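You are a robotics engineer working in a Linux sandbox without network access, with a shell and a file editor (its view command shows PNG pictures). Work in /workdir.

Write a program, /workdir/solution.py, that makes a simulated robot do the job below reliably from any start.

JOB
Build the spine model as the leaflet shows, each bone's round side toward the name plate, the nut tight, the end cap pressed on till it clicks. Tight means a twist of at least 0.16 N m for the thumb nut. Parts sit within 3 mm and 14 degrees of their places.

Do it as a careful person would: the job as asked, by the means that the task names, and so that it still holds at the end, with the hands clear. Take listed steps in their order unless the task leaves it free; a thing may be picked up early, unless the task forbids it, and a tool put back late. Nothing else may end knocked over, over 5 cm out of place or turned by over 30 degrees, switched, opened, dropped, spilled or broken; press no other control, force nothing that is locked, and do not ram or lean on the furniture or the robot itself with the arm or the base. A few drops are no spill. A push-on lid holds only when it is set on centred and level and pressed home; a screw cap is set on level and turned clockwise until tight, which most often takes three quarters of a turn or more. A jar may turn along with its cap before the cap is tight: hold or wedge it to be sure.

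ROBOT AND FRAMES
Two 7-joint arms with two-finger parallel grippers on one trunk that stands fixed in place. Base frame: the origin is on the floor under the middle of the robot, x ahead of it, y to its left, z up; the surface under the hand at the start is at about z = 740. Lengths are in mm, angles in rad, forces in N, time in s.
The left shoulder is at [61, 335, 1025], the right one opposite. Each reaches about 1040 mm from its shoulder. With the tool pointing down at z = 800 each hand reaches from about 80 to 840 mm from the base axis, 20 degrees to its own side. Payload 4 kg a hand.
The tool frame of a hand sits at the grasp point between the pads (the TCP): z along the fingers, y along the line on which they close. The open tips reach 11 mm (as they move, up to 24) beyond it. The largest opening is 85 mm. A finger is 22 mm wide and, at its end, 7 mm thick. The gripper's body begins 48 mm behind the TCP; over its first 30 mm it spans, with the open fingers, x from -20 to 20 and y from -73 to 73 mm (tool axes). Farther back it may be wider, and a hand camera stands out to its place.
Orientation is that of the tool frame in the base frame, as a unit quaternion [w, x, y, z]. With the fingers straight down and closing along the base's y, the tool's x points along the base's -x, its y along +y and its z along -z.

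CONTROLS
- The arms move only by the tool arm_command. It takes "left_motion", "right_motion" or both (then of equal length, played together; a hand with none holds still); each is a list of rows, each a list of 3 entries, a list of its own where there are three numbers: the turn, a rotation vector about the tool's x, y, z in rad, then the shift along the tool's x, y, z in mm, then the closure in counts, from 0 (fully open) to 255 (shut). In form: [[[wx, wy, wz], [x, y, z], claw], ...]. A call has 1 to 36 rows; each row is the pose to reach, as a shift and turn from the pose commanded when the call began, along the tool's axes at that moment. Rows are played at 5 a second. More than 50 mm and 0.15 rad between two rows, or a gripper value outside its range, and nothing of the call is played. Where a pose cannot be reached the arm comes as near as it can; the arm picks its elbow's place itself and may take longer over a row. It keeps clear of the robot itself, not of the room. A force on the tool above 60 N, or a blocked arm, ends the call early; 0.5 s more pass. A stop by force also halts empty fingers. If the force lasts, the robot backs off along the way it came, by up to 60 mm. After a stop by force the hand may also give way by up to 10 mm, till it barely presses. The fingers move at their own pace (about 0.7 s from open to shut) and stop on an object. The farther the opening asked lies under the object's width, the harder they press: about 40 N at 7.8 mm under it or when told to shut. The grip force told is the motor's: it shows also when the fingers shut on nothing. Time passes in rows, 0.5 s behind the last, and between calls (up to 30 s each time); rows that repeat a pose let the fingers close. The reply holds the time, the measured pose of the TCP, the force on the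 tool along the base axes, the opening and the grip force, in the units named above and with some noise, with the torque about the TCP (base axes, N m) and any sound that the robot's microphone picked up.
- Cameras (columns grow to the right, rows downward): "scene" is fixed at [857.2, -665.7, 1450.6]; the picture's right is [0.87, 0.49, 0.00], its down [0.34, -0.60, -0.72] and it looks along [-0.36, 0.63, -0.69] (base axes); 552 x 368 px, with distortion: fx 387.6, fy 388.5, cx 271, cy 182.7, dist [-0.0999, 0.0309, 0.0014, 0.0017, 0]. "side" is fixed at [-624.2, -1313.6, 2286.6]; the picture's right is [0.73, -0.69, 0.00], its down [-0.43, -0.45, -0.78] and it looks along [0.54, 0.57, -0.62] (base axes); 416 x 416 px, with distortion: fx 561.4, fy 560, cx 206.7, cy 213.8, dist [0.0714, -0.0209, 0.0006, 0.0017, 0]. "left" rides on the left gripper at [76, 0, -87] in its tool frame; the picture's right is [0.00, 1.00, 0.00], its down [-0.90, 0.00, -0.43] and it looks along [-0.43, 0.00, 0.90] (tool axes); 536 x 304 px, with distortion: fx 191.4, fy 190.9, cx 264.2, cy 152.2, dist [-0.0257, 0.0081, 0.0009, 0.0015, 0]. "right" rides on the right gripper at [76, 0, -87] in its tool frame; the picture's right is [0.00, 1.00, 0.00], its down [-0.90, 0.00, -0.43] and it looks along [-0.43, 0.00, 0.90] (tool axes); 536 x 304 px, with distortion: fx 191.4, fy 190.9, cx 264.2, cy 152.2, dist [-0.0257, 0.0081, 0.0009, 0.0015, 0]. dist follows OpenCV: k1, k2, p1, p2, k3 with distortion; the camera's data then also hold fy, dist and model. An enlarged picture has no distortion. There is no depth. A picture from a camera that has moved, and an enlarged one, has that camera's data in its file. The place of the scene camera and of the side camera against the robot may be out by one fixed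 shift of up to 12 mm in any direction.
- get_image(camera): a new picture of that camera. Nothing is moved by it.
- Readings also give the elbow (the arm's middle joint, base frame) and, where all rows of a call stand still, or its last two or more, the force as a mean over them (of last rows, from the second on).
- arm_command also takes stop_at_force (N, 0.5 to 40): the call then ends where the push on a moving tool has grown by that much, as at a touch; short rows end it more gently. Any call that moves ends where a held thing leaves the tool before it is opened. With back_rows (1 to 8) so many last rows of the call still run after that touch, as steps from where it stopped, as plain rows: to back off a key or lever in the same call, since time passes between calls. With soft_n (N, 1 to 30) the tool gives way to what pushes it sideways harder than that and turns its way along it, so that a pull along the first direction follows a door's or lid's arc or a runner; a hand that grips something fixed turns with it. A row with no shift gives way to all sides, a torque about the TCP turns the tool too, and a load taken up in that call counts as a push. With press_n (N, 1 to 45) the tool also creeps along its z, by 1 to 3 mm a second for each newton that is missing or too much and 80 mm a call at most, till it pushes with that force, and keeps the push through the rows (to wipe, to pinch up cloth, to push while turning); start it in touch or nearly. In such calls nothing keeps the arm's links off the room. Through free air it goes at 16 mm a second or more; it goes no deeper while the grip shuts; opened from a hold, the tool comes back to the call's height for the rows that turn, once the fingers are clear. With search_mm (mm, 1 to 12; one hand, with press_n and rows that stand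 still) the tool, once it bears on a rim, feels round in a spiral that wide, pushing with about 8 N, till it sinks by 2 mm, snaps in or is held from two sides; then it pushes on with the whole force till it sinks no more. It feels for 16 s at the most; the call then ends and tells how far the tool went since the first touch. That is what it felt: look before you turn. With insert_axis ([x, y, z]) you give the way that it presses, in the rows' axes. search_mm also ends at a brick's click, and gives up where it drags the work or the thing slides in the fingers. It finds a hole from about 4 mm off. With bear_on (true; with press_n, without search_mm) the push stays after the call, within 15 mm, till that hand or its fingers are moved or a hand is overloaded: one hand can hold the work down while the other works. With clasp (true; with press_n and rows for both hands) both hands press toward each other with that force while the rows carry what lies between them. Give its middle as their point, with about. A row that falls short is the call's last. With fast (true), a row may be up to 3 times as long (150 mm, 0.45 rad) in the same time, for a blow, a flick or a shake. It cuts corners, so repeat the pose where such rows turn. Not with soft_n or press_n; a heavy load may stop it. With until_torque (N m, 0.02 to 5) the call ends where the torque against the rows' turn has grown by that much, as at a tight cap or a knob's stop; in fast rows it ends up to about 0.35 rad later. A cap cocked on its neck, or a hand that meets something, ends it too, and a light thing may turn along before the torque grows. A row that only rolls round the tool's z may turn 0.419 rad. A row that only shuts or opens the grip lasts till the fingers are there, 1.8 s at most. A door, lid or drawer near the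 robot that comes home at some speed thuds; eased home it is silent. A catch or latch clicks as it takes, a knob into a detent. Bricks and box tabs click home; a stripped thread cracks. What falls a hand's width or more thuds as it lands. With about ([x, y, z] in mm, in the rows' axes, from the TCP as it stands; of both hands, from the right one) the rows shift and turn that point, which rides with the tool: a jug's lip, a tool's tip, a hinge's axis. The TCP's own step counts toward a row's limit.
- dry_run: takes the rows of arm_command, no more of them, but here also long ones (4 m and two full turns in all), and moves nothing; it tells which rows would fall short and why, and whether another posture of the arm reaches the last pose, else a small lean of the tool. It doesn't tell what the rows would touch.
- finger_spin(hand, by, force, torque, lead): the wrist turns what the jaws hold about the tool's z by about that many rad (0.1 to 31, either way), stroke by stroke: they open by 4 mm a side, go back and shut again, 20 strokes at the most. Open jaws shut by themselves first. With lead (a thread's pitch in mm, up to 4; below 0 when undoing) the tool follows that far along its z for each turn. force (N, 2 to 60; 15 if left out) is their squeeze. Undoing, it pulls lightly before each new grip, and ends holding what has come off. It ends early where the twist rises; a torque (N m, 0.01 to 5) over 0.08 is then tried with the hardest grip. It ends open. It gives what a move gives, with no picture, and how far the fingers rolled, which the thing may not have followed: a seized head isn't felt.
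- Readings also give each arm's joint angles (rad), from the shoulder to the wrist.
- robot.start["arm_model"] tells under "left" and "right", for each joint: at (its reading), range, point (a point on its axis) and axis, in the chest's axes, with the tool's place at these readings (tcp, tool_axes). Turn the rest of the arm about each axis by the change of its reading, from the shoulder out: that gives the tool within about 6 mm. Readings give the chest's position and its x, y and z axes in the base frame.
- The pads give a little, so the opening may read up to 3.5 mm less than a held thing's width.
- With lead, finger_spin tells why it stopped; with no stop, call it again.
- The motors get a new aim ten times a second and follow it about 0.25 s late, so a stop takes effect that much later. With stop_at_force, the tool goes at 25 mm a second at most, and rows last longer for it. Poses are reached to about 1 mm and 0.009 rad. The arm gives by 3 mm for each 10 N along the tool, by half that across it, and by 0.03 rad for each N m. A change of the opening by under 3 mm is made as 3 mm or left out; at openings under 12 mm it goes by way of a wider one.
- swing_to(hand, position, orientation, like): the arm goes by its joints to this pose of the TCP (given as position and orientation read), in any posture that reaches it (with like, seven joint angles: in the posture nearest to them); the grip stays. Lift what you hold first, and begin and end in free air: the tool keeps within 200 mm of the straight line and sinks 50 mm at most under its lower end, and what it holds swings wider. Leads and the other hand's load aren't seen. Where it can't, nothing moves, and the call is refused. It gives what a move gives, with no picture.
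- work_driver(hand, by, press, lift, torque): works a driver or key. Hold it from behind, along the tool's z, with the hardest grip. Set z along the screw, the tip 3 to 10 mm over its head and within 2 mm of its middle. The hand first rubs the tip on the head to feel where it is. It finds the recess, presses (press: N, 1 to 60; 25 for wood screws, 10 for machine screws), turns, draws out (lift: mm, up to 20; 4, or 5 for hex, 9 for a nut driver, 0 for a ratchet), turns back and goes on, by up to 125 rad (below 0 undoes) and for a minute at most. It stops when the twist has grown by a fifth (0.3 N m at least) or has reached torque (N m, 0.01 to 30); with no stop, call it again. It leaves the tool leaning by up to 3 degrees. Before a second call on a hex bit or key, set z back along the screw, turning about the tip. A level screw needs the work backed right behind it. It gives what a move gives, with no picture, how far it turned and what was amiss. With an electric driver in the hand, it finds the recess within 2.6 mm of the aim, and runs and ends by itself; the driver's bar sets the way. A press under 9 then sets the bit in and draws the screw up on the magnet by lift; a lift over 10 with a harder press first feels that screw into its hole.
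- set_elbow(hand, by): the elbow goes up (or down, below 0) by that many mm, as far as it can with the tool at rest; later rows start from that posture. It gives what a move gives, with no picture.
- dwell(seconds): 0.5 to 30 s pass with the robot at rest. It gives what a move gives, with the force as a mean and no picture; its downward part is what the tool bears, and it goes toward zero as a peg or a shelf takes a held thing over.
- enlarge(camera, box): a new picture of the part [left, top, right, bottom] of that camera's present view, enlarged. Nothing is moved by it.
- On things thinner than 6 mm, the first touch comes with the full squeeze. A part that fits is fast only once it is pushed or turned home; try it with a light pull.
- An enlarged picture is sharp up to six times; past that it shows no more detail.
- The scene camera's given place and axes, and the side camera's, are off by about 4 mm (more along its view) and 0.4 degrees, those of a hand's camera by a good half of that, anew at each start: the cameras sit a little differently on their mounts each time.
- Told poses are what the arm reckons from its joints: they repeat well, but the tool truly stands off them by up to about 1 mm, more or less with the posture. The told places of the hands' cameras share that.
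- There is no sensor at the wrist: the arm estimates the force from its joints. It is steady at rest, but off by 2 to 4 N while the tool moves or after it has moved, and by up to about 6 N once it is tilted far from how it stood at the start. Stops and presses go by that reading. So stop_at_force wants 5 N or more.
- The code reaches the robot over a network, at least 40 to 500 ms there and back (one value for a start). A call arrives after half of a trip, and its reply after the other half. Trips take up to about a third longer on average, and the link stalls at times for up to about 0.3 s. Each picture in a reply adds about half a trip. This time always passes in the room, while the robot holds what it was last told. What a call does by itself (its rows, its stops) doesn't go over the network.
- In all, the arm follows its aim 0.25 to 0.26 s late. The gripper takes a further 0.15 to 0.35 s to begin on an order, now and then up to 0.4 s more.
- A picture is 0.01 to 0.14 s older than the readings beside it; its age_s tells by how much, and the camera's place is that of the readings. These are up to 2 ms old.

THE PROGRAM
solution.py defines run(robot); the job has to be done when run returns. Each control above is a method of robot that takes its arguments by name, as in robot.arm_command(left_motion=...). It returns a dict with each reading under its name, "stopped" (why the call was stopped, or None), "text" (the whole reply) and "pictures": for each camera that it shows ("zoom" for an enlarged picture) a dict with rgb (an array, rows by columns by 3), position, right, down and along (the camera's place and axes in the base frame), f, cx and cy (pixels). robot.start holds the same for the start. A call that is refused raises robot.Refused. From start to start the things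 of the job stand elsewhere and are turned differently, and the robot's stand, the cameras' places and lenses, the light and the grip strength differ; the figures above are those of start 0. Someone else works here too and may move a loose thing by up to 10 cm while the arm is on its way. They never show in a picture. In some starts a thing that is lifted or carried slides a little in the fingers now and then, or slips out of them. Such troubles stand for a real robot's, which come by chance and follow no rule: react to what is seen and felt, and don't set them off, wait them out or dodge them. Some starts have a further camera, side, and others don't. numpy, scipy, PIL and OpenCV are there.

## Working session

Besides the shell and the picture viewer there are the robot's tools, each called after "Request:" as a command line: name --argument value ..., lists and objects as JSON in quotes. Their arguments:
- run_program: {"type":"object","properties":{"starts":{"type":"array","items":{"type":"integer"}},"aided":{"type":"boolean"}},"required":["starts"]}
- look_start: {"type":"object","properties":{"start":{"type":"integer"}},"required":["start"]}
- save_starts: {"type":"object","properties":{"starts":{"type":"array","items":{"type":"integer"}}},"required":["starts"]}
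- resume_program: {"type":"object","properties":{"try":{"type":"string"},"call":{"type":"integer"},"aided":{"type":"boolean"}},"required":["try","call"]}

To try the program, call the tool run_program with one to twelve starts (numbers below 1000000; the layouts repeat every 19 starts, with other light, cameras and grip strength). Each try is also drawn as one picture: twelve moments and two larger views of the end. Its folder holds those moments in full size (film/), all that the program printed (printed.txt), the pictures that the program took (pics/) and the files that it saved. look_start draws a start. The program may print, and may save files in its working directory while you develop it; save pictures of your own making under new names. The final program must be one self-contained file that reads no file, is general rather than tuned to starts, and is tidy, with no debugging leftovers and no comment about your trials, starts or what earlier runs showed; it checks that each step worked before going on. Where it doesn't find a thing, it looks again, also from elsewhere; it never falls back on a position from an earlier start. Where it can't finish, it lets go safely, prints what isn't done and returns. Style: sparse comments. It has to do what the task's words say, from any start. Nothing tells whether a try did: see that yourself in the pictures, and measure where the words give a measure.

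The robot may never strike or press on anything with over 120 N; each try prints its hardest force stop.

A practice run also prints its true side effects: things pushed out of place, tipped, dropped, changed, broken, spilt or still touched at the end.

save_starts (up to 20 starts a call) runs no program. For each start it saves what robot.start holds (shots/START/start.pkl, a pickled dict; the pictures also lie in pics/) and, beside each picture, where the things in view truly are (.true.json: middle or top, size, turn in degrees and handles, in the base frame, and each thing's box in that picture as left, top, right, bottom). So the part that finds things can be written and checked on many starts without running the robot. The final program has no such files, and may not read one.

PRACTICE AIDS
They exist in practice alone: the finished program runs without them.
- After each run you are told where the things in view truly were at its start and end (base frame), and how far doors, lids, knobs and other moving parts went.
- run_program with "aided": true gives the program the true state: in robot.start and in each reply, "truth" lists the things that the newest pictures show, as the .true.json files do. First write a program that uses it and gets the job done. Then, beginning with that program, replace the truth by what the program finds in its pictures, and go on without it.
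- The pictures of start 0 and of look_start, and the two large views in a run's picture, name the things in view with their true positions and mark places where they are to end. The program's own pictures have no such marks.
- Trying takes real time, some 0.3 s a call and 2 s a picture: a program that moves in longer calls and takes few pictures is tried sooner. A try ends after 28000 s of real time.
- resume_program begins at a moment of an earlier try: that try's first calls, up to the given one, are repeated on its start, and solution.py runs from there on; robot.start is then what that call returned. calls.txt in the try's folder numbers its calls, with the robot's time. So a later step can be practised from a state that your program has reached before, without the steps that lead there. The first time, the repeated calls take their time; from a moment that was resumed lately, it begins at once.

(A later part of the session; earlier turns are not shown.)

```bash
cd /workdir && ls -la . src dev runs | head -120 && wc -l src/*.py && cat src/a_geom.py src/b_see.py
```

```text
.:
total 36
drwxr-xr-x  8 agent agent 4096 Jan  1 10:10 .
drwxr-xr-x 22 root  root  4096 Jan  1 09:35 ..
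drwxr-xr-x  2 agent agent 4096 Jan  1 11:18 dev
drwxr-xr-x  2 agent agent 4096 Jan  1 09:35 pics
drwxr-xr-x 28 agent agent 4096 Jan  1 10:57 runs
drwxr-xr-x 21 agent agent 4096 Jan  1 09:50 shots
-rw-r--r--  1 agent agent 3501 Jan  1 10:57 solution.py
drwxr-xr-x  2 agent agent 4096 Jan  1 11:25 src
drwxr-xr-x  3 agent agent 4096 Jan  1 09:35 start0

dev:
total 84
drwxr-xr-x 2 agent agent 4096 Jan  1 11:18 .
drwxr-xr-x 8 agent agent 4096 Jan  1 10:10 ..
-rw-r--r-- 1 agent agent 2810 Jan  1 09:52 base.py
-rw-r--r-- 1 agent agent 3045 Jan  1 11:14 calib.py
-rw-r--r-- 1 agent agent  454 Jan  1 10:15 data.py
-rw-r--r-- 1 agent agent 2189 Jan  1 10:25 exp1.py
-rw-r--r-- 1 agent agent 2207 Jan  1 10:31 exp2.py
-rw-r--r-- 1 agent agent 2122 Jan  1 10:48 exp3.py
-rw-r--r-- 1 agent agent 1093 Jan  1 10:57 exp4.py
-rw-r--r-- 1 agent agent 2842 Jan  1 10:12 exp_data.py
-rw-r--r-- 1 agent agent 2459 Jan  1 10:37 expbase.py
-rw-r--r-- 1 agent agent 2215 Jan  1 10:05 fit0.py
-rw-r--r-- 1 agent agent 1287 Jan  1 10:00 kin.py
-rw-r--r-- 1 agent agent 1015 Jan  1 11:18 lib.py
-rwxr-xr-x 1 agent agent  123 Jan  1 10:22 mk.sh
-rw-r--r-- 1 agent agent  456 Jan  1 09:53 mont.py
-rwxr-xr-x 1 agent agent   75 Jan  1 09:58 py
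-rw-r--r-- 1 agent agent 3274 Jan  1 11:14 shapes.py
-rw-r--r-- 1 agent agent  531 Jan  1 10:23 show.py
-rw-r--r-- 1 agent agent 1182 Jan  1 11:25 t1.py
-rw-r--r-- 1 agent agent 1490 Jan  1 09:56 util.py

runs:
total 112
drwxr-xr-x 28 agent agent 4096 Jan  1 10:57 .
drwxr-xr-x  8 agent agent 4096 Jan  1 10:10 ..
drwxr-xr-x  4 agent agent 4096 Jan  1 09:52 002_start0
drwxr-xr-x  4 agent agent 4096 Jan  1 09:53 003_start0
drwxr-xr-x  4 agent agent 4096 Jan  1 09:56 004_start0
drwxr-xr-x  4 agent agent 4096 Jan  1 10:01 005_start0
drwxr-xr-x  4 agent agent 4096 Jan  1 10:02 006_start0
drwxr-xr-x  4 agent agent 4096 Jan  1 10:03 007_start8
drwxr-xr-x  4 agent agent 4096 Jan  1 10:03 007_start9
drwxr-xr-x  4 agent agent 4096 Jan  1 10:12 008_start0
drwxr-xr-x  4 agent agent 4096 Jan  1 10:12 008_start2
drwxr-xr-x  4 agent agent 4096 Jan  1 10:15 009_start1
drwxr-xr-x  4 agent agent 4096 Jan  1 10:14 009_start10
drwxr-xr-x  4 agent agent 4096 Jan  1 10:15 009_start13
drwxr-xr-x  4 agent agent 4096 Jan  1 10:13 009_start14
drwxr-xr-x  4 agent agent 4096 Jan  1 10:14 009_start18
drwxr-xr-x  4 agent agent 4096 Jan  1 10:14 009_start27
drwxr-xr-x  4 agent agent 4096 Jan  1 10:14 009_start28
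drwxr-xr-x  4 agent agent 4096 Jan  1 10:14 009_start6
drwxr-xr-x  4 agent agent 4096 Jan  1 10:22 010_start0
drwxr-xr-x  4 agent agent 4096 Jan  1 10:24 011_start0
drwxr-xr-x  4 agent agent 4096 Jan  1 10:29 012_start0
drwxr-xr-x  4 agent agent 4096 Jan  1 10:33 013_start0
drwxr-xr-x  4 agent agent 4096 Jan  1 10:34 014_start0
drwxr-xr-x  4 agent agent 4096 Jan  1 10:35 015_start15
drwxr-xr-x  4 agent agent 4096 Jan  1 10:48 016_start15
drwxr-xr-x  4 agent agent 4096 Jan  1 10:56 017_start15
drwxr-xr-x  4 agent agent 4096 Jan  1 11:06 018_start15

src:
total 60
drwxr-xr-x 2 agent agent 4096 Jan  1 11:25 .
drwxr-xr-x 8 agent agent 4096 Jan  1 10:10 ..
-rw-r--r-- 1 agent agent 2441 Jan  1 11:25 a_geom.py
-rw-r--r-- 1 agent agent 7335 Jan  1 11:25 b_see.py
-rw-r--r-- 1 agent agent 9608 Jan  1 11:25 c_shapes.py
-rw-r--r-- 1 agent agent 8585 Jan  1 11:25 d_arm.py
-rw-r--r-- 1 agent agent 5348 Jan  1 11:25 e_plan.py
-rw-r--r-- 1 agent agent 6681 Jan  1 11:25 f_scene.py
   99 src/a_geom.py
  133 src/b_see.py
  179 src/c_shapes.py
  176 src/d_arm.py
  102 src/e_plan.py
  129 src/f_scene.py
  818 total
"""Builds the spine model: threads the bones and discs on the rod, then collar, nut and cap."""
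from collections import namedtuple

import cv2
import numpy as np
from scipy.spatial.transform import Rotation

UP = np.array([0.0, 0.0, 1.0])
TABLE_Z = 740.0


class Trouble(Exception):
    """A step that did not work out."""


# ---------------------------------------------------------------- geometry

def rot(v):
    return Rotation.from_rotvec(v).as_matrix()


def rotvec(R):
    return Rotation.from_matrix(R).as_rotvec()


def yawed(a):
    return rot([0.0, 0.0, a])


def yaw_of(T):
    return np.arctan2(T[1, 0], T[0, 0])


def lean_of(T):
    return np.arccos(np.clip(T[2, 2], -1, 1))


def wrap(a):
    return (a + np.pi) % (2 * np.pi) - np.pi


def norm(v):
    return np.linalg.norm(v, axis=-1)


def unit(v):
    return v / np.maximum(norm(v), 1e-9)[..., None]


def frame(p=(0, 0, 0), R=np.eye(3)):
    T = np.eye(4)
    T[:3, :3], T[:3, 3] = R, p
    return T


def inv(T):
    return np.linalg.inv(T)


def apply(T, P):
    return np.asarray(P, float) @ T[:3, :3].T + T[:3, 3]


def shifted(T, d):
    return frame(T[:3, 3] + d, T[:3, :3])


def levelled(R):
    """These axes tipped upright by the shortest way."""
    return rot(unit(np.cross(R[:3, 2], UP)) * lean_of(R)) @ R[:3, :3]


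def apart(A, B):
    return norm(A[:3, 3] - B[:3, 3]), norm(rotvec(A[:3, :3] @ B[:3, :3].T))


def slant(azimuth, tilt):
    """Tool axes that point down, leaning by tilt toward the azimuth, with the camera on top."""
    return yawed(azimuth) @ rot([0.0, -tilt, 0.0]) @ np.diag([1.0, -1.0, -1.0])


def prism(T, half, top, rounding=0.0):
    """An upright obstacle with a rounded rectangle as its footprint."""
    return [T[0, 3], T[1, 3], yaw_of(T), half[0], half[1], rounding, top]


def gaps(centres, radii, prisms):
    """For sets of spheres, each sphere's distance to the nearest prism."""
    x, y, yaw, hx, hy, rounding, top = np.asarray(prisms, np.float32).T
    c = centres.astype(np.float32)[..., None]
    dx, dy = c[..., 0, :] - x, c[..., 1, :] - y
    u = np.abs(dx * np.cos(yaw) + dy * np.sin(yaw)) - hx
    v = np.abs(dy * np.cos(yaw) - dx * np.sin(yaw)) - hy
    side = np.hypot(np.maximum(u, 0), np.maximum(v, 0)) + np.minimum(np.maximum(u, v), 0) - rounding
    over = c[..., 2, :] - top
    d = np.hypot(np.maximum(side, 0), np.maximum(over, 0)) + np.minimum(np.maximum(side, over), 0)
    return d.min(-1) - radii


# ---------------------------------------------------------------- seeing

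OPPONENTS = np.array([[1 / 3, 1.5, 0], [1 / 3, -1.5, 1.5], [1 / 3, 0, -1.5]], np.float32)
RANDOM = np.random.default_rng(0)
Fit = namedtuple("Fit", "pose score snug")


def blurred(image, sigma):
    return cv2.GaussianBlur(image, (0, 0), sigma)


class Shot:
    """A picture with its camera, prepared for things at about that distance."""

    def __init__(self, picture, tool, mount_error, distance):
        self.eye = np.array(picture["position"]) + tool[:3, :3] @ mount_error
        self.axes = np.array([picture[k] for k in ("right", "down", "along")])
        self.f, self.centre = picture["f"], np.array([picture["cx"], picture["cy"]])
        self.scale = self.f / distance
        light = blurred(picture["rgb"].astype(np.float32), 0.8) + 20
        self.light, self.colours = light @ OPPONENTS, np.log(light) @ OPPONENTS
        down, right = np.gradient(blurred(self.colours, max(0.4, 0.3 * self.scale)) * self.scale, axis=(0, 1))
        tensor = np.stack([right ** 2 - down ** 2, 2 * right * down, right ** 2 + down ** 2], 2).sum(-1)
        tensor = blurred(tensor, 0.8 * self.scale)
        self.grain = tensor[..., :2] / (tensor[..., 2:] + 0.04 ** 2)

    def sample(self, image, rays, smooth=False):
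        """The image along rays from the eye, and whether they lie within it."""
        c = rays @ self.axes.T.astype(np.float32)
        uv = (self.centre + self.f * c[..., :2] / np.maximum(c[..., 2:], 1)).astype(np.float32)
        last = np.array(image.shape[1::-1]) - 1
        inside = ((uv >= 1) & (uv < last)).all(-1)
        if smooth:
            return cv2.remap(image, uv, None, cv2.INTER_LINEAR, borderMode=cv2.BORDER_REPLICATE), inside
        uv = (uv * inside[..., None] + 0.5).astype(int)
        return image[uv[..., 1], uv[..., 0]], inside

    def edges(self, shape, poses):
        """For each pose: rays to the shape's edges, the directions across them, and how well they show."""
        R = poses[:, :3, :3].astype(np.float32)
        rays = shape.points - (self.eye - poses[:, :3, 3]).astype(np.float32)[:, None] @ R
        across = np.cross(unit(rays), shape.tangents)
        shows = norm(across) * (np.minimum(*((rays * face).sum(-1) for face in shape.faces)) <= 0)
        across = unit(across)
        rays += across * (np.sign((across * shape.bulges).sum(-1)) * norm(shape.bulges))[..., None]
        return rays @ R.transpose(0, 2, 1), across @ R.transpose(0, 2, 1), shows

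    def outline_match(self, shape, poses):
        rays, across, shows = self.edges(shape, poses)
        grain, inside = self.sample(self.grain, rays)
        x, y = np.moveaxis(unit(across @ self.axes[:2].T), -1, 0)
        return ((grain[..., 0] * (x * x - y * y) + grain[..., 1] * 2 * x * y) * shows * inside).sum(1) / shows.sum(1)

    def colour_match(self, shape, poses):
        rays = shape.spots @ poses[:, :3, :3].transpose(0, 2, 1) + (poses[:, :3, 3] - self.eye)[:, None]
        colours, inside = self.sample(self.colours, rays)
        off = colours - shape.colours
        weights = 1 / shape.tolerances ** 2
        light = (off * weights).sum(1) / (weights.sum(0) + len(weights) * np.array([1.5, 6, 6]))
        return (np.exp(-0.5 * ((off - light[:, None]) ** 2 * weights).sum(-1)) * inside).mean(1)

    def offsets(self, shape, pose, reach):
        """How far across each expected edge the picture's edge lies."""
        rays, across, shows = (v[0] for v in self.edges(shape, pose[None]))
        steps = np.linspace(-reach, reach, 25)
        light, inside = self.sample(self.light, rays[:, None] + steps[:, None] * across[:, None], True)
        slope = norm(np.gradient(light, steps, axis=1)) / light[:, :, :1].mean(1)
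        peaks = (slope[:, 1:-1] >= slope[:, :-2]) & (slope[:, 1:-1] > slope[:, 2:])
        best = np.argmax(peaks * np.sqrt(slope[:, 1:-1]) * np.exp(-(steps[1:-1] / reach) ** 2), 1)
        row = np.arange(len(best))
        a, b, c = (slope[row, best + k] for k in range(3))
        offset = steps[best + 1] + np.clip(0.5 * (a - c) / np.minimum(a - 2 * b + c, -1e-6), -1, 1) * reach / 12
        weight = shows * inside.all(1) * peaks[row, best] * np.minimum(b / 0.12, 1)
        return rays + self.eye, across, offset, weight, shows

    def blobs(self, size, count):
        """Rays, each one mm down, to where something of about that size stands out."""
        contrast = blurred(self.colours, 0.8 * size * self.scale) - blurred(self.colours, 0.3 * size * self.scale)
        contrast = contrast[..., 0] if size < 10 or size > 50 else norm(contrast)
        window = np.ones((int(size * self.scale) | 1,) * 2)
        v, u = np.nonzero((contrast == cv2.dilate(contrast, window)) & (contrast > 0.06))
        order = np.argsort(-contrast[v, u])[:count]
        rays = np.c_[(np.c_[u, v][order] - self.centre) / self.f, np.ones(len(order))] @ self.axes
        return (rays / -rays[:, 2:])[rays[:, 2] < -0.3]


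def match(shots, shape, poses):
    """How well the shape in each of these poses explains the pictures, up to 1."""
    total = 0
    for shot in shots:
        colour = shot.colour_match(shape, poses) if len(shape.spots) else 1
        total = total + shot.outline_match(shape, poses) * (0.3 + 0.7 * colour)
    return total / len(shots)


def scattered(poses, spread):
    noise = RANDOM.normal(size=(len(poses), 6)) * spread
    poses = poses.copy()
    poses[:, :3, :3] = rot(noise[:, 3:]) @ poses[:, :3, :3]
    poses[:, :3, 3] += noise[:, :3]
    return poses


def settle(shots, shape, pose, prior, spread):
    """Draws the pose onto the edges in the pictures; spread tells how loosely the prior holds it."""
    stiffness = (0.5 / np.maximum(spread, 1e-5)) ** 2
    finest = max(0.7, 2.0 / shots[0].scale)
    for reach in finest * np.array([2.5, 1.8, 1.3, 1, 1]):
        seen = [shot.offsets(shape, pose, reach) for shot in shots]
        points, across, offset, weight, shows = (np.concatenate(v) for v in zip(*seen))
        J = np.hstack([across, np.cross(points - pose[:3, 3], across)])
        home = np.r_[prior[:3, 3] - pose[:3, 3], rotvec(prior[:3, :3] @ pose[:3, :3].T)]
        step = np.zeros(6)
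        for _ in range(5):
            w = weight / (1 + ((offset - J @ step) / (0.3 * reach)) ** 2)
            step = np.linalg.solve(J.T @ (J * w[:, None]) + np.diag(stiffness), J.T @ (w * offset) + stiffness * home)
        pose = frame(pose[:3, 3] + step[:3], rot(step[3:]) @ pose[:3, :3])
    return pose, w.sum() / shows.sum()


def fit(shots, shape, seeds, spread, tries=1500):
    """The pose near one of the seeds that fits the pictures best, and how well it does."""
    seeds, spread = np.reshape(seeds, (-1, 4, 4)), np.array(spread, float)
    poses, origin = seeds, np.arange(len(seeds))
    for share, keep in ((1, 40), (0.5, 25), (0.3, 12), (0.15, 3)):
        picks = RANDOM.integers(len(poses), size=int(tries * max(share, 0.3)))
        poses, origin = np.vstack([poses, scattered(poses[picks], share * spread)]), np.r_[origin, origin[picks]]
        best = np.argsort(-match(shots, shape, poses))[:keep]
        poses, origin = poses[best], origin[best]
    pose, snug = max((settle(shots, shape, p, seeds[i], spread) for p, i in zip(poses, origin)), key=lambda r: r[1])
    return Fit(pose, match(shots, shape, pose[None])[0], snug)
```

```bash
cd /workdir && cat src/c_shapes.py src/d_arm.py
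```

```text
# ---------------------------------------------------------------- shapes
# A part's frame sits on its top face in the middle of the hole, x away from the round side.
# An edge is a point, its tangent, how far the body bulges beside it, and the two faces that meet there.

ROD_LENGTH, THREAD_LENGTH, BASE_HEIGHT, BOARD_HEIGHT = 273.5, 36.0, 13.5, 9.0
# The middle between the pads, the approach, the width, how far the tips go beyond that middle, the greatest slant.
Hold = namedtuple("Hold", "middle azimuth width depth slant", defaults=[1.1])
IVORY, SHADOW = (5.4, 0.05, 0.2), (4.0, 0.2, 0.35)


def oval(a, b, power=2.3, corners=16):
    t = np.arange(corners) * 2 * np.pi / corners
    d = np.c_[np.cos(t), np.sin(t)]
    return np.sign(d) * np.abs(d) ** (2 / power) * [a, b]


def circle(radius):
    return oval(radius, radius, 2, 24 if radius > 4 else 12)


def oblong(a, b, x=0.0, y=0.0):
    return np.array([[a, b], [-a, b], [-a, -b], [a, -b]]) + [x, y]


def rim(corners, z, each=1, face=1, hole=False, rounding=0.0):
    """The edges round a level face that looks up (1) or down (-1), or round a hole in it."""
    edges = []
    for a, b in zip(corners, np.roll(corners, -1, 0)):
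        along = np.r_[unit(b - a), 0]
        out = np.cross(along, UP)
        edges += [[[*(a + k * (b - a)), z] - rounding * out, along, rounding * out, face * UP, face * UP if hole else out]
                  for k in np.linspace(0, 1, each + 2)[1:-1]]
    return np.array(edges)


def peg(a, b, radii, count, round_end=True, face=0):
    """The outline of a round peg from a to b, or of the upper (1) or lower (-1) side of a blade."""
    a, b = np.array(a, float), np.array(b, float)
    along = unit(b - a)
    side = unit(np.cross(along, [0.01, 0.003, 1]))
    edges = [(a + k * (b - a), along, s * side * np.interp(k, [0, 1], radii))
             for k in np.linspace(0, 1, count) for s in (1, -1)]
    if round_end:
        edges += [(b, side * np.cos(w) - along * np.sin(w), radii[1] * (along * np.cos(w) + side * np.sin(w)))
                  for w in (-0.8, 0, 0.8)]
    return np.array([[*e, -face * e[2], -face * e[2]] for e in edges])


def drum(radius, top, bottom):
    return np.vstack([rim(circle(radius), top), rim(circle(radius), bottom, face=-1),
                      peg([0, 0, top - 1.5], [0, 0, bottom + 1.5], (radius, radius), 4, False)])


def mirrored(edges):
    return np.vstack([edges, edges * [1, -1, 1]])


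def paint(colour, tolerance, *spots):
    """Spots with their log brightness, red-green and green-blue."""
    return [[*spot, *colour, *tolerance] for spot in spots]


def ring_of(radius, z, count=4):
    return [(*p, z) for p in oval(radius, radius, 2, count)]


class Shape:
    """What a thing looks like, the room it takes and where it can be gripped.

    blocks: x, y, half length along x and y, rounding, top.
    turns: in how many ways it fits on the rod. leans: at which angles it may be found lying.
    """

    def __init__(self, name, edges, spots=(), height=0.0, blocks=((0,) * 6,), holds=(), turns=1, leans=(0,)):
        self.name, self.height, self.blocks, self.holds = name, height, blocks, holds
        self.turns, self.leans = turns, np.radians(leans)
        self.points, self.tangents, self.bulges, *self.faces = np.vstack(edges).astype(np.float32).transpose(1, 0, 2)
        self.spots, self.colours, self.tolerances = np.array(spots, np.float32).reshape(-1, 3, 3).transpose(1, 0, 2)
        self.balls = np.array([[x + k * a, y + k * b, (top - height) / 2, np.hypot(r, (top + height) / 2)]
                               for x, y, a, b, r, top in blocks for k in ((-1, 0, 1) if a + b else (0,))])
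        x, y, a, b, r, _ = np.transpose(blocks)
        front, back = (x - a - r).min(), (x + a + r).max()
        self.middle = np.array([(front + back) / 2, 0, -height / 2])
        self.radius = max((back - front) / 2, (b + r).max())

    def lowest(self, pose):
        return min(apply(pose, [x + k * a, y + k * b, z])[2] - r * np.sin(lean_of(pose))
                   for x, y, a, b, r, top in self.blocks for z in (top, -self.height) for k in (1, -1))

    def resting(self, R):
        """Turned like this, with its middle over the origin and its lowest point at that height."""
        return frame([*(-R @ self.middle)[:2], -self.lowest(frame(R=R))], R)

    def prisms(self, pose):
        """The thing in this pose as upright obstacles."""
        tip, found = np.sin(lean_of(pose)), []
        for x, y, a, b, r, top in self.blocks:
            ends = apply(pose, [[x + k * a, y + k * b, z] for z in (top, -self.height) for k in (1, -1)])
            run = (ends[0] - ends[1])[:2] / 2
            found.append([*ends.mean(0)[:2], np.arctan2(run[1], run[0]), norm(run), 0,
                          r + tip * (top + self.height) / 2, ends[:, 2].max() + tip * r])
        return found


def vertebra(colour, tint, a, b, span):
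    """a and b: half the body's depth and width; span: how far the side processes reach."""
    knob = np.array([a + 18.5, 0.52 * b + 4.4, 0.4])
    edges = [rim(oval(a, b), -1.3, 2), rim(oblong(4.3, 4.3), 0, 4, hole=True),
             mirrored(peg([a + 10.3, span - 20, -7.6], [a + 13.1, span - 2.7, -6.3], (4, 2.7), 6)),
             mirrored(peg(knob - [3, 1, 6], knob, (4.2, 4.2), 2)),
             *(peg([a + 28, 0, z], [a + 41.8, 0, z], (3.9, 3.9), 4, face=f) for z, f in ((-10.8, 1), (-17, -1)))]
    spots = (paint(IVORY, (0.25, 0.1, 0.12), *ring_of(10, 0)) + paint(SHADOW, (0.7, 0.3, 0.3), (0, 0, 0))
             + paint(np.add(IVORY, tint), (0.4, 0.3, 0.3), (a + 35, 0, -12), (a + 41, 0, -12),
                     *((a + 12.5, s * (span - d), -6.5) for s in (1, -1) for d in (4, 8))))
    blocks = [(0, 0, 0, b - a + 1, a, 0), (a + 12, 0, 0, span - 4, 4.5, -3), (a + 12, 0, 0, 6, 13, -2),
              (knob[0], 0, 0, knob[1], 4.5, 5), (a + 32, 0, 10, 0, 4.5, -6)]
    return Shape(f"{colour}-tipped vertebra", edges, spots, 24.5, blocks, [Hold((0, 0, -12), 0, 2 * b - 0.6, 11)])


def all_round(z, width, depth):
    return [Hold((0, 0, z), azimuth, width, depth) for azimuth in np.arange(12) * np.pi / 12]


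SACRUM = Shape(
    "sacrum",
    [rim(oval(18.2, 25.5), -0.7, 2), rim(oblong(4.3, 4.3), 0, 4, hole=True),
     mirrored(peg([3.7, 29, -18], [3.8, 38, -14.4], (13.8, 13.4), 4)),
     mirrored(peg([22.2, 15.2, -7.9], [28.2, 17, -2.2], (4.4, 4.4), 3))],
    paint(IVORY, (0.25, 0.1, 0.12), *ring_of(11, 0), (27, 16.5, -2), (27, -16.5, -2),
          *((4, y, -10) for y in (-44, -33, 33, 44))) + paint(SHADOW, (0.6, 0.3, 0.3), (0, 0, 0), (1, 1, 0)),
    59.5, [(0, 0, 0, 8, 18.5, 0), (4, 0, 0, 37, 15.5, -4), (26, 0, 0, 16.5, 7, 3)],
    [Hold((4, y, -17), np.pi / 2, 29.6, 12) for y in (-35, 35)])
DISC = Shape(
    "disc", [rim(oval(17.0, 23.5), -4.3, 2, rounding=7), rim(oblong(4.3, 4.3), 0, 4, hole=True)],
    paint((5.3, -0.24, -0.12), (0.3, 0.13, 0.13), *ring_of(10, 0), (0, 17, 0), (0, -17, 0)),
    9.0, [(0, 0, 0, 7, 17.3, 0)],
    [Hold((0, 0, -4.5), k * np.pi / 12, 2 * (oval(17, 23.5) @ yawed(k * np.pi / 12)[:2, 1]).max(), 3.7,
          0.3 if k % 6 else 1.1) for k in range(12)], turns=2)
VERTEBRAE = [vertebra("red", (-0.55, 1.1, -0.05), 17.6, 25.7, 43.2),
             vertebra("yellow", (-0.3, 0.15, 1.1), 17.1, 24.6, 41.4),
             vertebra("green", (-0.55, -0.7, 0.5), 16.6, 23.5, 44.1),
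             vertebra("blue", (-0.45, -0.45, -0.8), 16.1, 22.1, 39.6),
             vertebra("purple", (-0.45, 0.5, -1.05), 15.5, 20.5, 35.0)]
COLLAR = Shape(
    "steel collar", [drum(11, 0, -9), rim(circle(3.3), 0, hole=True)],
    paint((5.2, 0.05, 0.05), (0.5, 0.15, 0.2), *ring_of(7.3, 0)),
    9.0, [(0, 0, 0, 0, 11, 0)], all_round(-4.5, 22, 3.7), turns=12, leans=(0, 45, 90))
NUT = Shape(
    "thumb nut", [drum(14.8, 0, -10), rim(circle(3), 0, hole=True), rim(circle(7.5), -13, face=-1, hole=True),
                  rim(circle(3), -13, face=-1, hole=True)],
    paint((4.8, 0.4, 1.4), (0.5, 0.25, 0.5), *ring_of(10.5, -2)),
    13.0, [(0, 0, 0, 0, 15, 0)], all_round(-5, 29.5, 6), turns=12, leans=(0, 45, 90, 135, 180))
CAP = Shape(
    "end cap", [drum(7, -3, -16), rim(circle(4.3), 0)],
    paint((4.2, 0, 0), (0.45, 0.2, 0.2), (0, 0, -2), (0, 0, -13), *ring_of(4, -8)),
    16.0, [(0, 0, 0, 0, 7, 0)], all_round(-8, 14, 5), turns=12, leans=(0, 90, 180))
ORDER = [SACRUM, *(shape for bone in VERTEBRAE for shape in (DISC, bone)), DISC, COLLAR, NUT, CAP]

STAND = Shape(
    "stand", [rim(oblong(65, 75, 8), 0, 14), rim(oblong(16, 65, -38), 0, 8, hole=True)],
    paint((4.4, 0, -0.05), (0.4, 0.15, 0.15), *((x, y, 0) for x in (-10, 25, 62) for y in (-62, -25, 25, 62)))
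    + paint((5.2, 0.2, 0.7), (0.4, 0.25, 0.4), *((-46, y, 0) for y in (-58, -46, 46, 58))),
    BASE_HEIGHT, [(8, 0, 65, 75, 0, 0)])
BOARD = Shape("board", [rim(oblong(150, 370), 0, 40)])
PADS = Shape("finger pads", [mirrored(np.vstack([
    *(peg([11, y, -24], [11, y, 6], (0, 0), 8, False) for y in (44.1, 49.2)),
    peg([-11, 42.55, -24], [-11, 42.55, 6], (0, 0), 6, False), peg([-6, 42.55, 11.5], [6, 42.55, 11.5], (0, 0), 6, False),
    peg([11, 45, 8.2], [11, 48.5, 8.2], (0, 0), 4, False), peg([11, 45, -26], [11, 48.5, -26], (0, 0), 4, False)]))])


def rod_shape(bare):
    """The upper end of the rod, of which that length is bare; its frame is on the tip."""
    thread = min(bare, THREAD_LENGTH)
    edges = [rim(circle(2.2), 0), peg([0, 0, -2], [0, 0, 2 - thread], (2.9, 2.9), int(thread / 2), False)]
    if bare > THREAD_LENGTH + 15:
        edges += [peg([*p, -THREAD_LENGTH - 4], [*p, -min(bare, 80)], (0, 0), 3, False) for p in oblong(4, 4)]
    return Shape("rod", edges)


# ---------------------------------------------------------------- arms

OPEN = 85.0
CAMERA_AT = np.array([76.0, 0.0, -87.0])
CAMERA_AXES = np.array([[0, 1, 0], [-0.9026, 0, -0.4305], [-0.4305, 0, 0.9026]])
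HAND_BODY = np.array([[0, -20, -70, 23], [0, 20, -70, 23], [-43, 0, -95, 19], [-43, 0, -113, 19],
                      [82, 0, -100, 20], [55, 0, -115, 12], [0, 0, -125, 42], [58, -28, -155, 26],
                      [58, 28, -155, 26], [0, 0, -170, 45], [0, 0, -215, 46], [0, 0, -260, 50]], float)


def tip_reach(width):
    """How far the finger tips stand beyond the TCP at this opening."""
    return np.sqrt(57.15 ** 2 - (width / 2 - 5) ** 2) - 32.4


def hand_spheres(width):
    tip, w = tip_reach(width), width / 2
    finger = [[x, w + 3.5, tip - 3.5, 3.6] for x in (-7.5, 0, 7.5)]
    finger += [[x, w + 6, tip - z, 6.2] for x in (-5, 5) for z in (13, 26)] + [[0, w + 4, tip - 19, 8]]
    links = [[x, y, z, 12] for x in (-8, 8) for y, z in ((w + 14, tip - 46), (w / 2 + 37, tip / 2 - 60), (62, -66))]
    mirror = [1, -1, 1, 1]
    return np.vstack([finger, np.multiply(finger, mirror), links, np.multiply(links, mirror), HAND_BODY])


class Link:
    """The robot with its newest readings."""

    def __init__(self, robot):
        self.robot, self.now, self.heard = robot, robot.start, ""

    def call(self, name, **args):
        try:
            self.now = getattr(self.robot, name)(**args)
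        except self.robot.Refused as why:
            raise Trouble(f"{name} was refused: {why}") from None
        self.heard += str(self.now.get("heard", ""))
        return self.now


class Arm:
    def __init__(self, link, name):
        self.link, self.name, self.side = link, name, 1 if name == "left" else -1
        model, chest = link.now["arm_model"][name], np.array(link.now["chest position"])
        self.zero, (self.low, self.high) = np.array(model["at"]), np.array(model["range"]).T
        self.points, self.axes = np.array(model["point"]) + chest, unit(np.array(model["axis"]))
        self.tool = frame(model["tcp"] + chest, rot(rotvec(np.array(model["tool_axes"]).T)))
        self.cross = [np.cross(np.eye(3), a) for a in self.axes]
        self.aim, self.claw, self.resting = self.pose, 0, self.joints
        self.lens = link.now["pictures"][name]
        self.mount_error = np.zeros(3)
        self.load = np.zeros((0, 4))

    def read(self, what):
        return np.array(self.link.now[f"{self.name}_{what}"], float)

    @property
    def pose(self):
        return frame(self.read("position"), Rotation.from_quat(np.roll(self.read("orientation"), -1)).as_matrix())

    @property
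    def joints(self):
        return self.read("joint angles")

    @property
    def width(self):
        return float(self.read("grip_width"))

    @property
    def hand(self):
        return np.vstack([hand_spheres(self.width), self.load])

    def chain(self, q):
        """Tool place, tool axes, joint points and joint axes for a batch of postures."""
        turn = np.atleast_2d(q) - self.zero
        n = len(turn)
        R, t = np.tile(np.eye(3), (n, 1, 1)), np.zeros((n, 3))
        points, axes = np.empty((n, 7, 3)), np.empty((n, 7, 3))
        for j, K in enumerate(self.cross):
            points[:, j], axes[:, j] = R @ self.points[j] + t, R @ self.axes[j]
            a = turn[:, j, None, None]
            R = R @ (np.eye(3) + np.sin(a) * K + (1 - np.cos(a)) * (K @ K))
            t = points[:, j] - R @ self.points[j]
        return R @ self.tool[:3, 3] + t, R @ self.tool[:3, :3], points, axes

    def solve(self, T, q, rounds):
        """Postures near q that reach the poses T, and whether they do."""
        for _ in range(rounds):
            p, R, points, axes = self.chain(q)
            miss = np.hstack([(T[..., :3, 3] - p) / 300, rotvec(T[..., :3, :3] @ R.transpose(0, 2, 1))])
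            J = np.concatenate([np.cross(axes, p[:, None] - points) / 300, axes], 2)
            step = (J @ np.linalg.solve(J.transpose(0, 2, 1) @ J + 1e-3 * np.eye(6), miss[..., None]))[..., 0]
            q = q + step / np.maximum(1, np.abs(step).max(1) / 0.5)[:, None]
        return q, norm(miss) < 0.004

    def postures(self, T):
        """For each pose, postures with several elbow places and both wrist flips."""
        wrist = T[:, :3, 3] - 310 * T[:, :3, 2] - self.points[1]
        toward = -self.side * np.arctan2(wrist[:, 1], wrist[:, 0])
        seeds = [np.stack(np.broadcast_arrays(toward + 0.8 * swivel, 0.6, swivel, 1.5, 0, 1.0, 0), 1)
                 for swivel in (-1.3, -0.7, -0.2, 0.4)] + [np.tile(self.joints, (len(T), 1))]
        index = np.tile(np.arange(len(T)), len(seeds))
        q, _ = self.solve(T[index], np.vstack(seeds), 18)
        flipped = (q + [0, 0, 0, 0, np.pi, 0, np.pi]) * [1, 1, 1, 1, 1, -1, 1]
        index = np.tile(index, 2)
        q, reached = self.solve(T[index], wrap(np.vstack([q, flipped])), 3)
        keep = reached & (self.slack(q) > 0)
        return index[keep], q[keep]

    def slack(self, q):
        """How far postures stay from the joints' ends and from a stretched elbow."""
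        return np.minimum(q - self.low - [0, 0, 0, 0.2, 0, 0, 0], self.high - q).min(-1) - 0.08

    def spheres(self, q, hand):
        p, R, points, _ = self.chain(q)
        shoulder, elbow, wrist = points[:, 1:2], points[:, 3:4], points[:, 5:6]
        upper = shoulder + np.array([0.4, 0.7, 1.0])[:, None] * (elbow - shoulder)
        fore = elbow + np.linspace(0.125, 1, 8)[:, None] * (wrist - elbow)
        centres = np.concatenate([hand[:, :3] @ R.transpose(0, 2, 1) + p[:, None], upper, fore], 1)
        return centres, np.concatenate([hand[:, 3], [55, 55, 65, 60], np.full(6, 50), [58]])

    def move(self, T, step=45.0, rest=0, **options):
        """Goes straight to the pose T. Tells why it was stopped, if it was."""
        change = inv(self.aim) @ T
        shift, turn = change[:3, 3], rotvec(change[:3, :3])
        n = int(np.clip(np.ceil(max(norm(shift) / step, norm(turn) / 0.12)), 1, 36 - rest))
        rows = [[(turn * i / n).tolist(), (shift * i / n).tolist(), self.claw] for i in range(1, n + 1)]
        stopped = self.link.call("arm_command", **{f"{self.name}_motion": rows + rows[-1:] * rest}, **options)["stopped"]
        distance, angle = apart(self.pose, T)
        self.aim = self.pose if stopped or distance > 2.0 or angle > 0.025 else T
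        return stopped

    def go(self, T, step=45.0):
        """A straight move that has to arrive."""
        for _ in range(3):
            stopped = self.move(T, step)
            if stopped:
                raise Trouble(f"the {self.name} hand was stopped ({stopped})")
            if self.aim is T:
                return
        raise Trouble(f"the {self.name} hand cannot get there")

    def swing(self, q, T=None):
        if T is None:
            p, R, _, _ = self.chain(q)
            T = frame(p[0], R[0])
        quaternion = np.roll(Rotation.from_matrix(T[:3, :3]).as_quat(), 1)
        reply = self.link.call("swing_to", hand=self.name, position=T[:3, 3].tolist(),
                               orientation=quaternion.tolist(), like=q.tolist())
        arrived = not reply["stopped"] and apart(self.pose, T)[0] < 3
        self.aim = T if arrived else self.pose
        if not arrived:
            raise Trouble(f"the {self.name} arm did not arrive ({reply['stopped']})")

    def set_width(self, width):
        claw = int(np.interp(width, [0, 11, 25.1, 45.2, 65.4, OPEN], [255, 220, 180, 120, 60, 0]))
        if claw != self.claw:
            self.claw = claw
            self.move(self.aim, rest=2)

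    def look(self, point, span):
        """An enlarged picture that shows about span mm around the point."""
        x, y, z = CAMERA_AXES @ (apply(inv(self.pose), point) - CAMERA_AT)
        size, f = np.array(self.lens["rgb"].shape[1::-1]), self.lens["f"]
        half = size / np.clip(size[1] * z / (f * span), 1.2, 6) / 2
        middle = np.clip([self.lens["cx"] + f * x / z, self.lens["cy"] + f * y / z], half, size - half)
        reply = self.link.robot.enlarge(camera=self.name, box=[*map(float, middle - half), *map(float, middle + half)])
        return Shot(reply["pictures"]["zoom"], self.pose, self.mount_error, z)

    def calibrate(self):
        """Finds how far the camera sits off its told place, from how it sees its own open fingers."""
        pads = fit([self.look(apply(self.pose, [0, 0, -8]), 85)], PADS, self.pose, [2.5] * 3 + [0.003] * 3)
        if pads.score > 0.5:
            self.mount_error -= apply(inv(self.pose), pads.pose[:3, 3])
        return pads.score > 0.5
```

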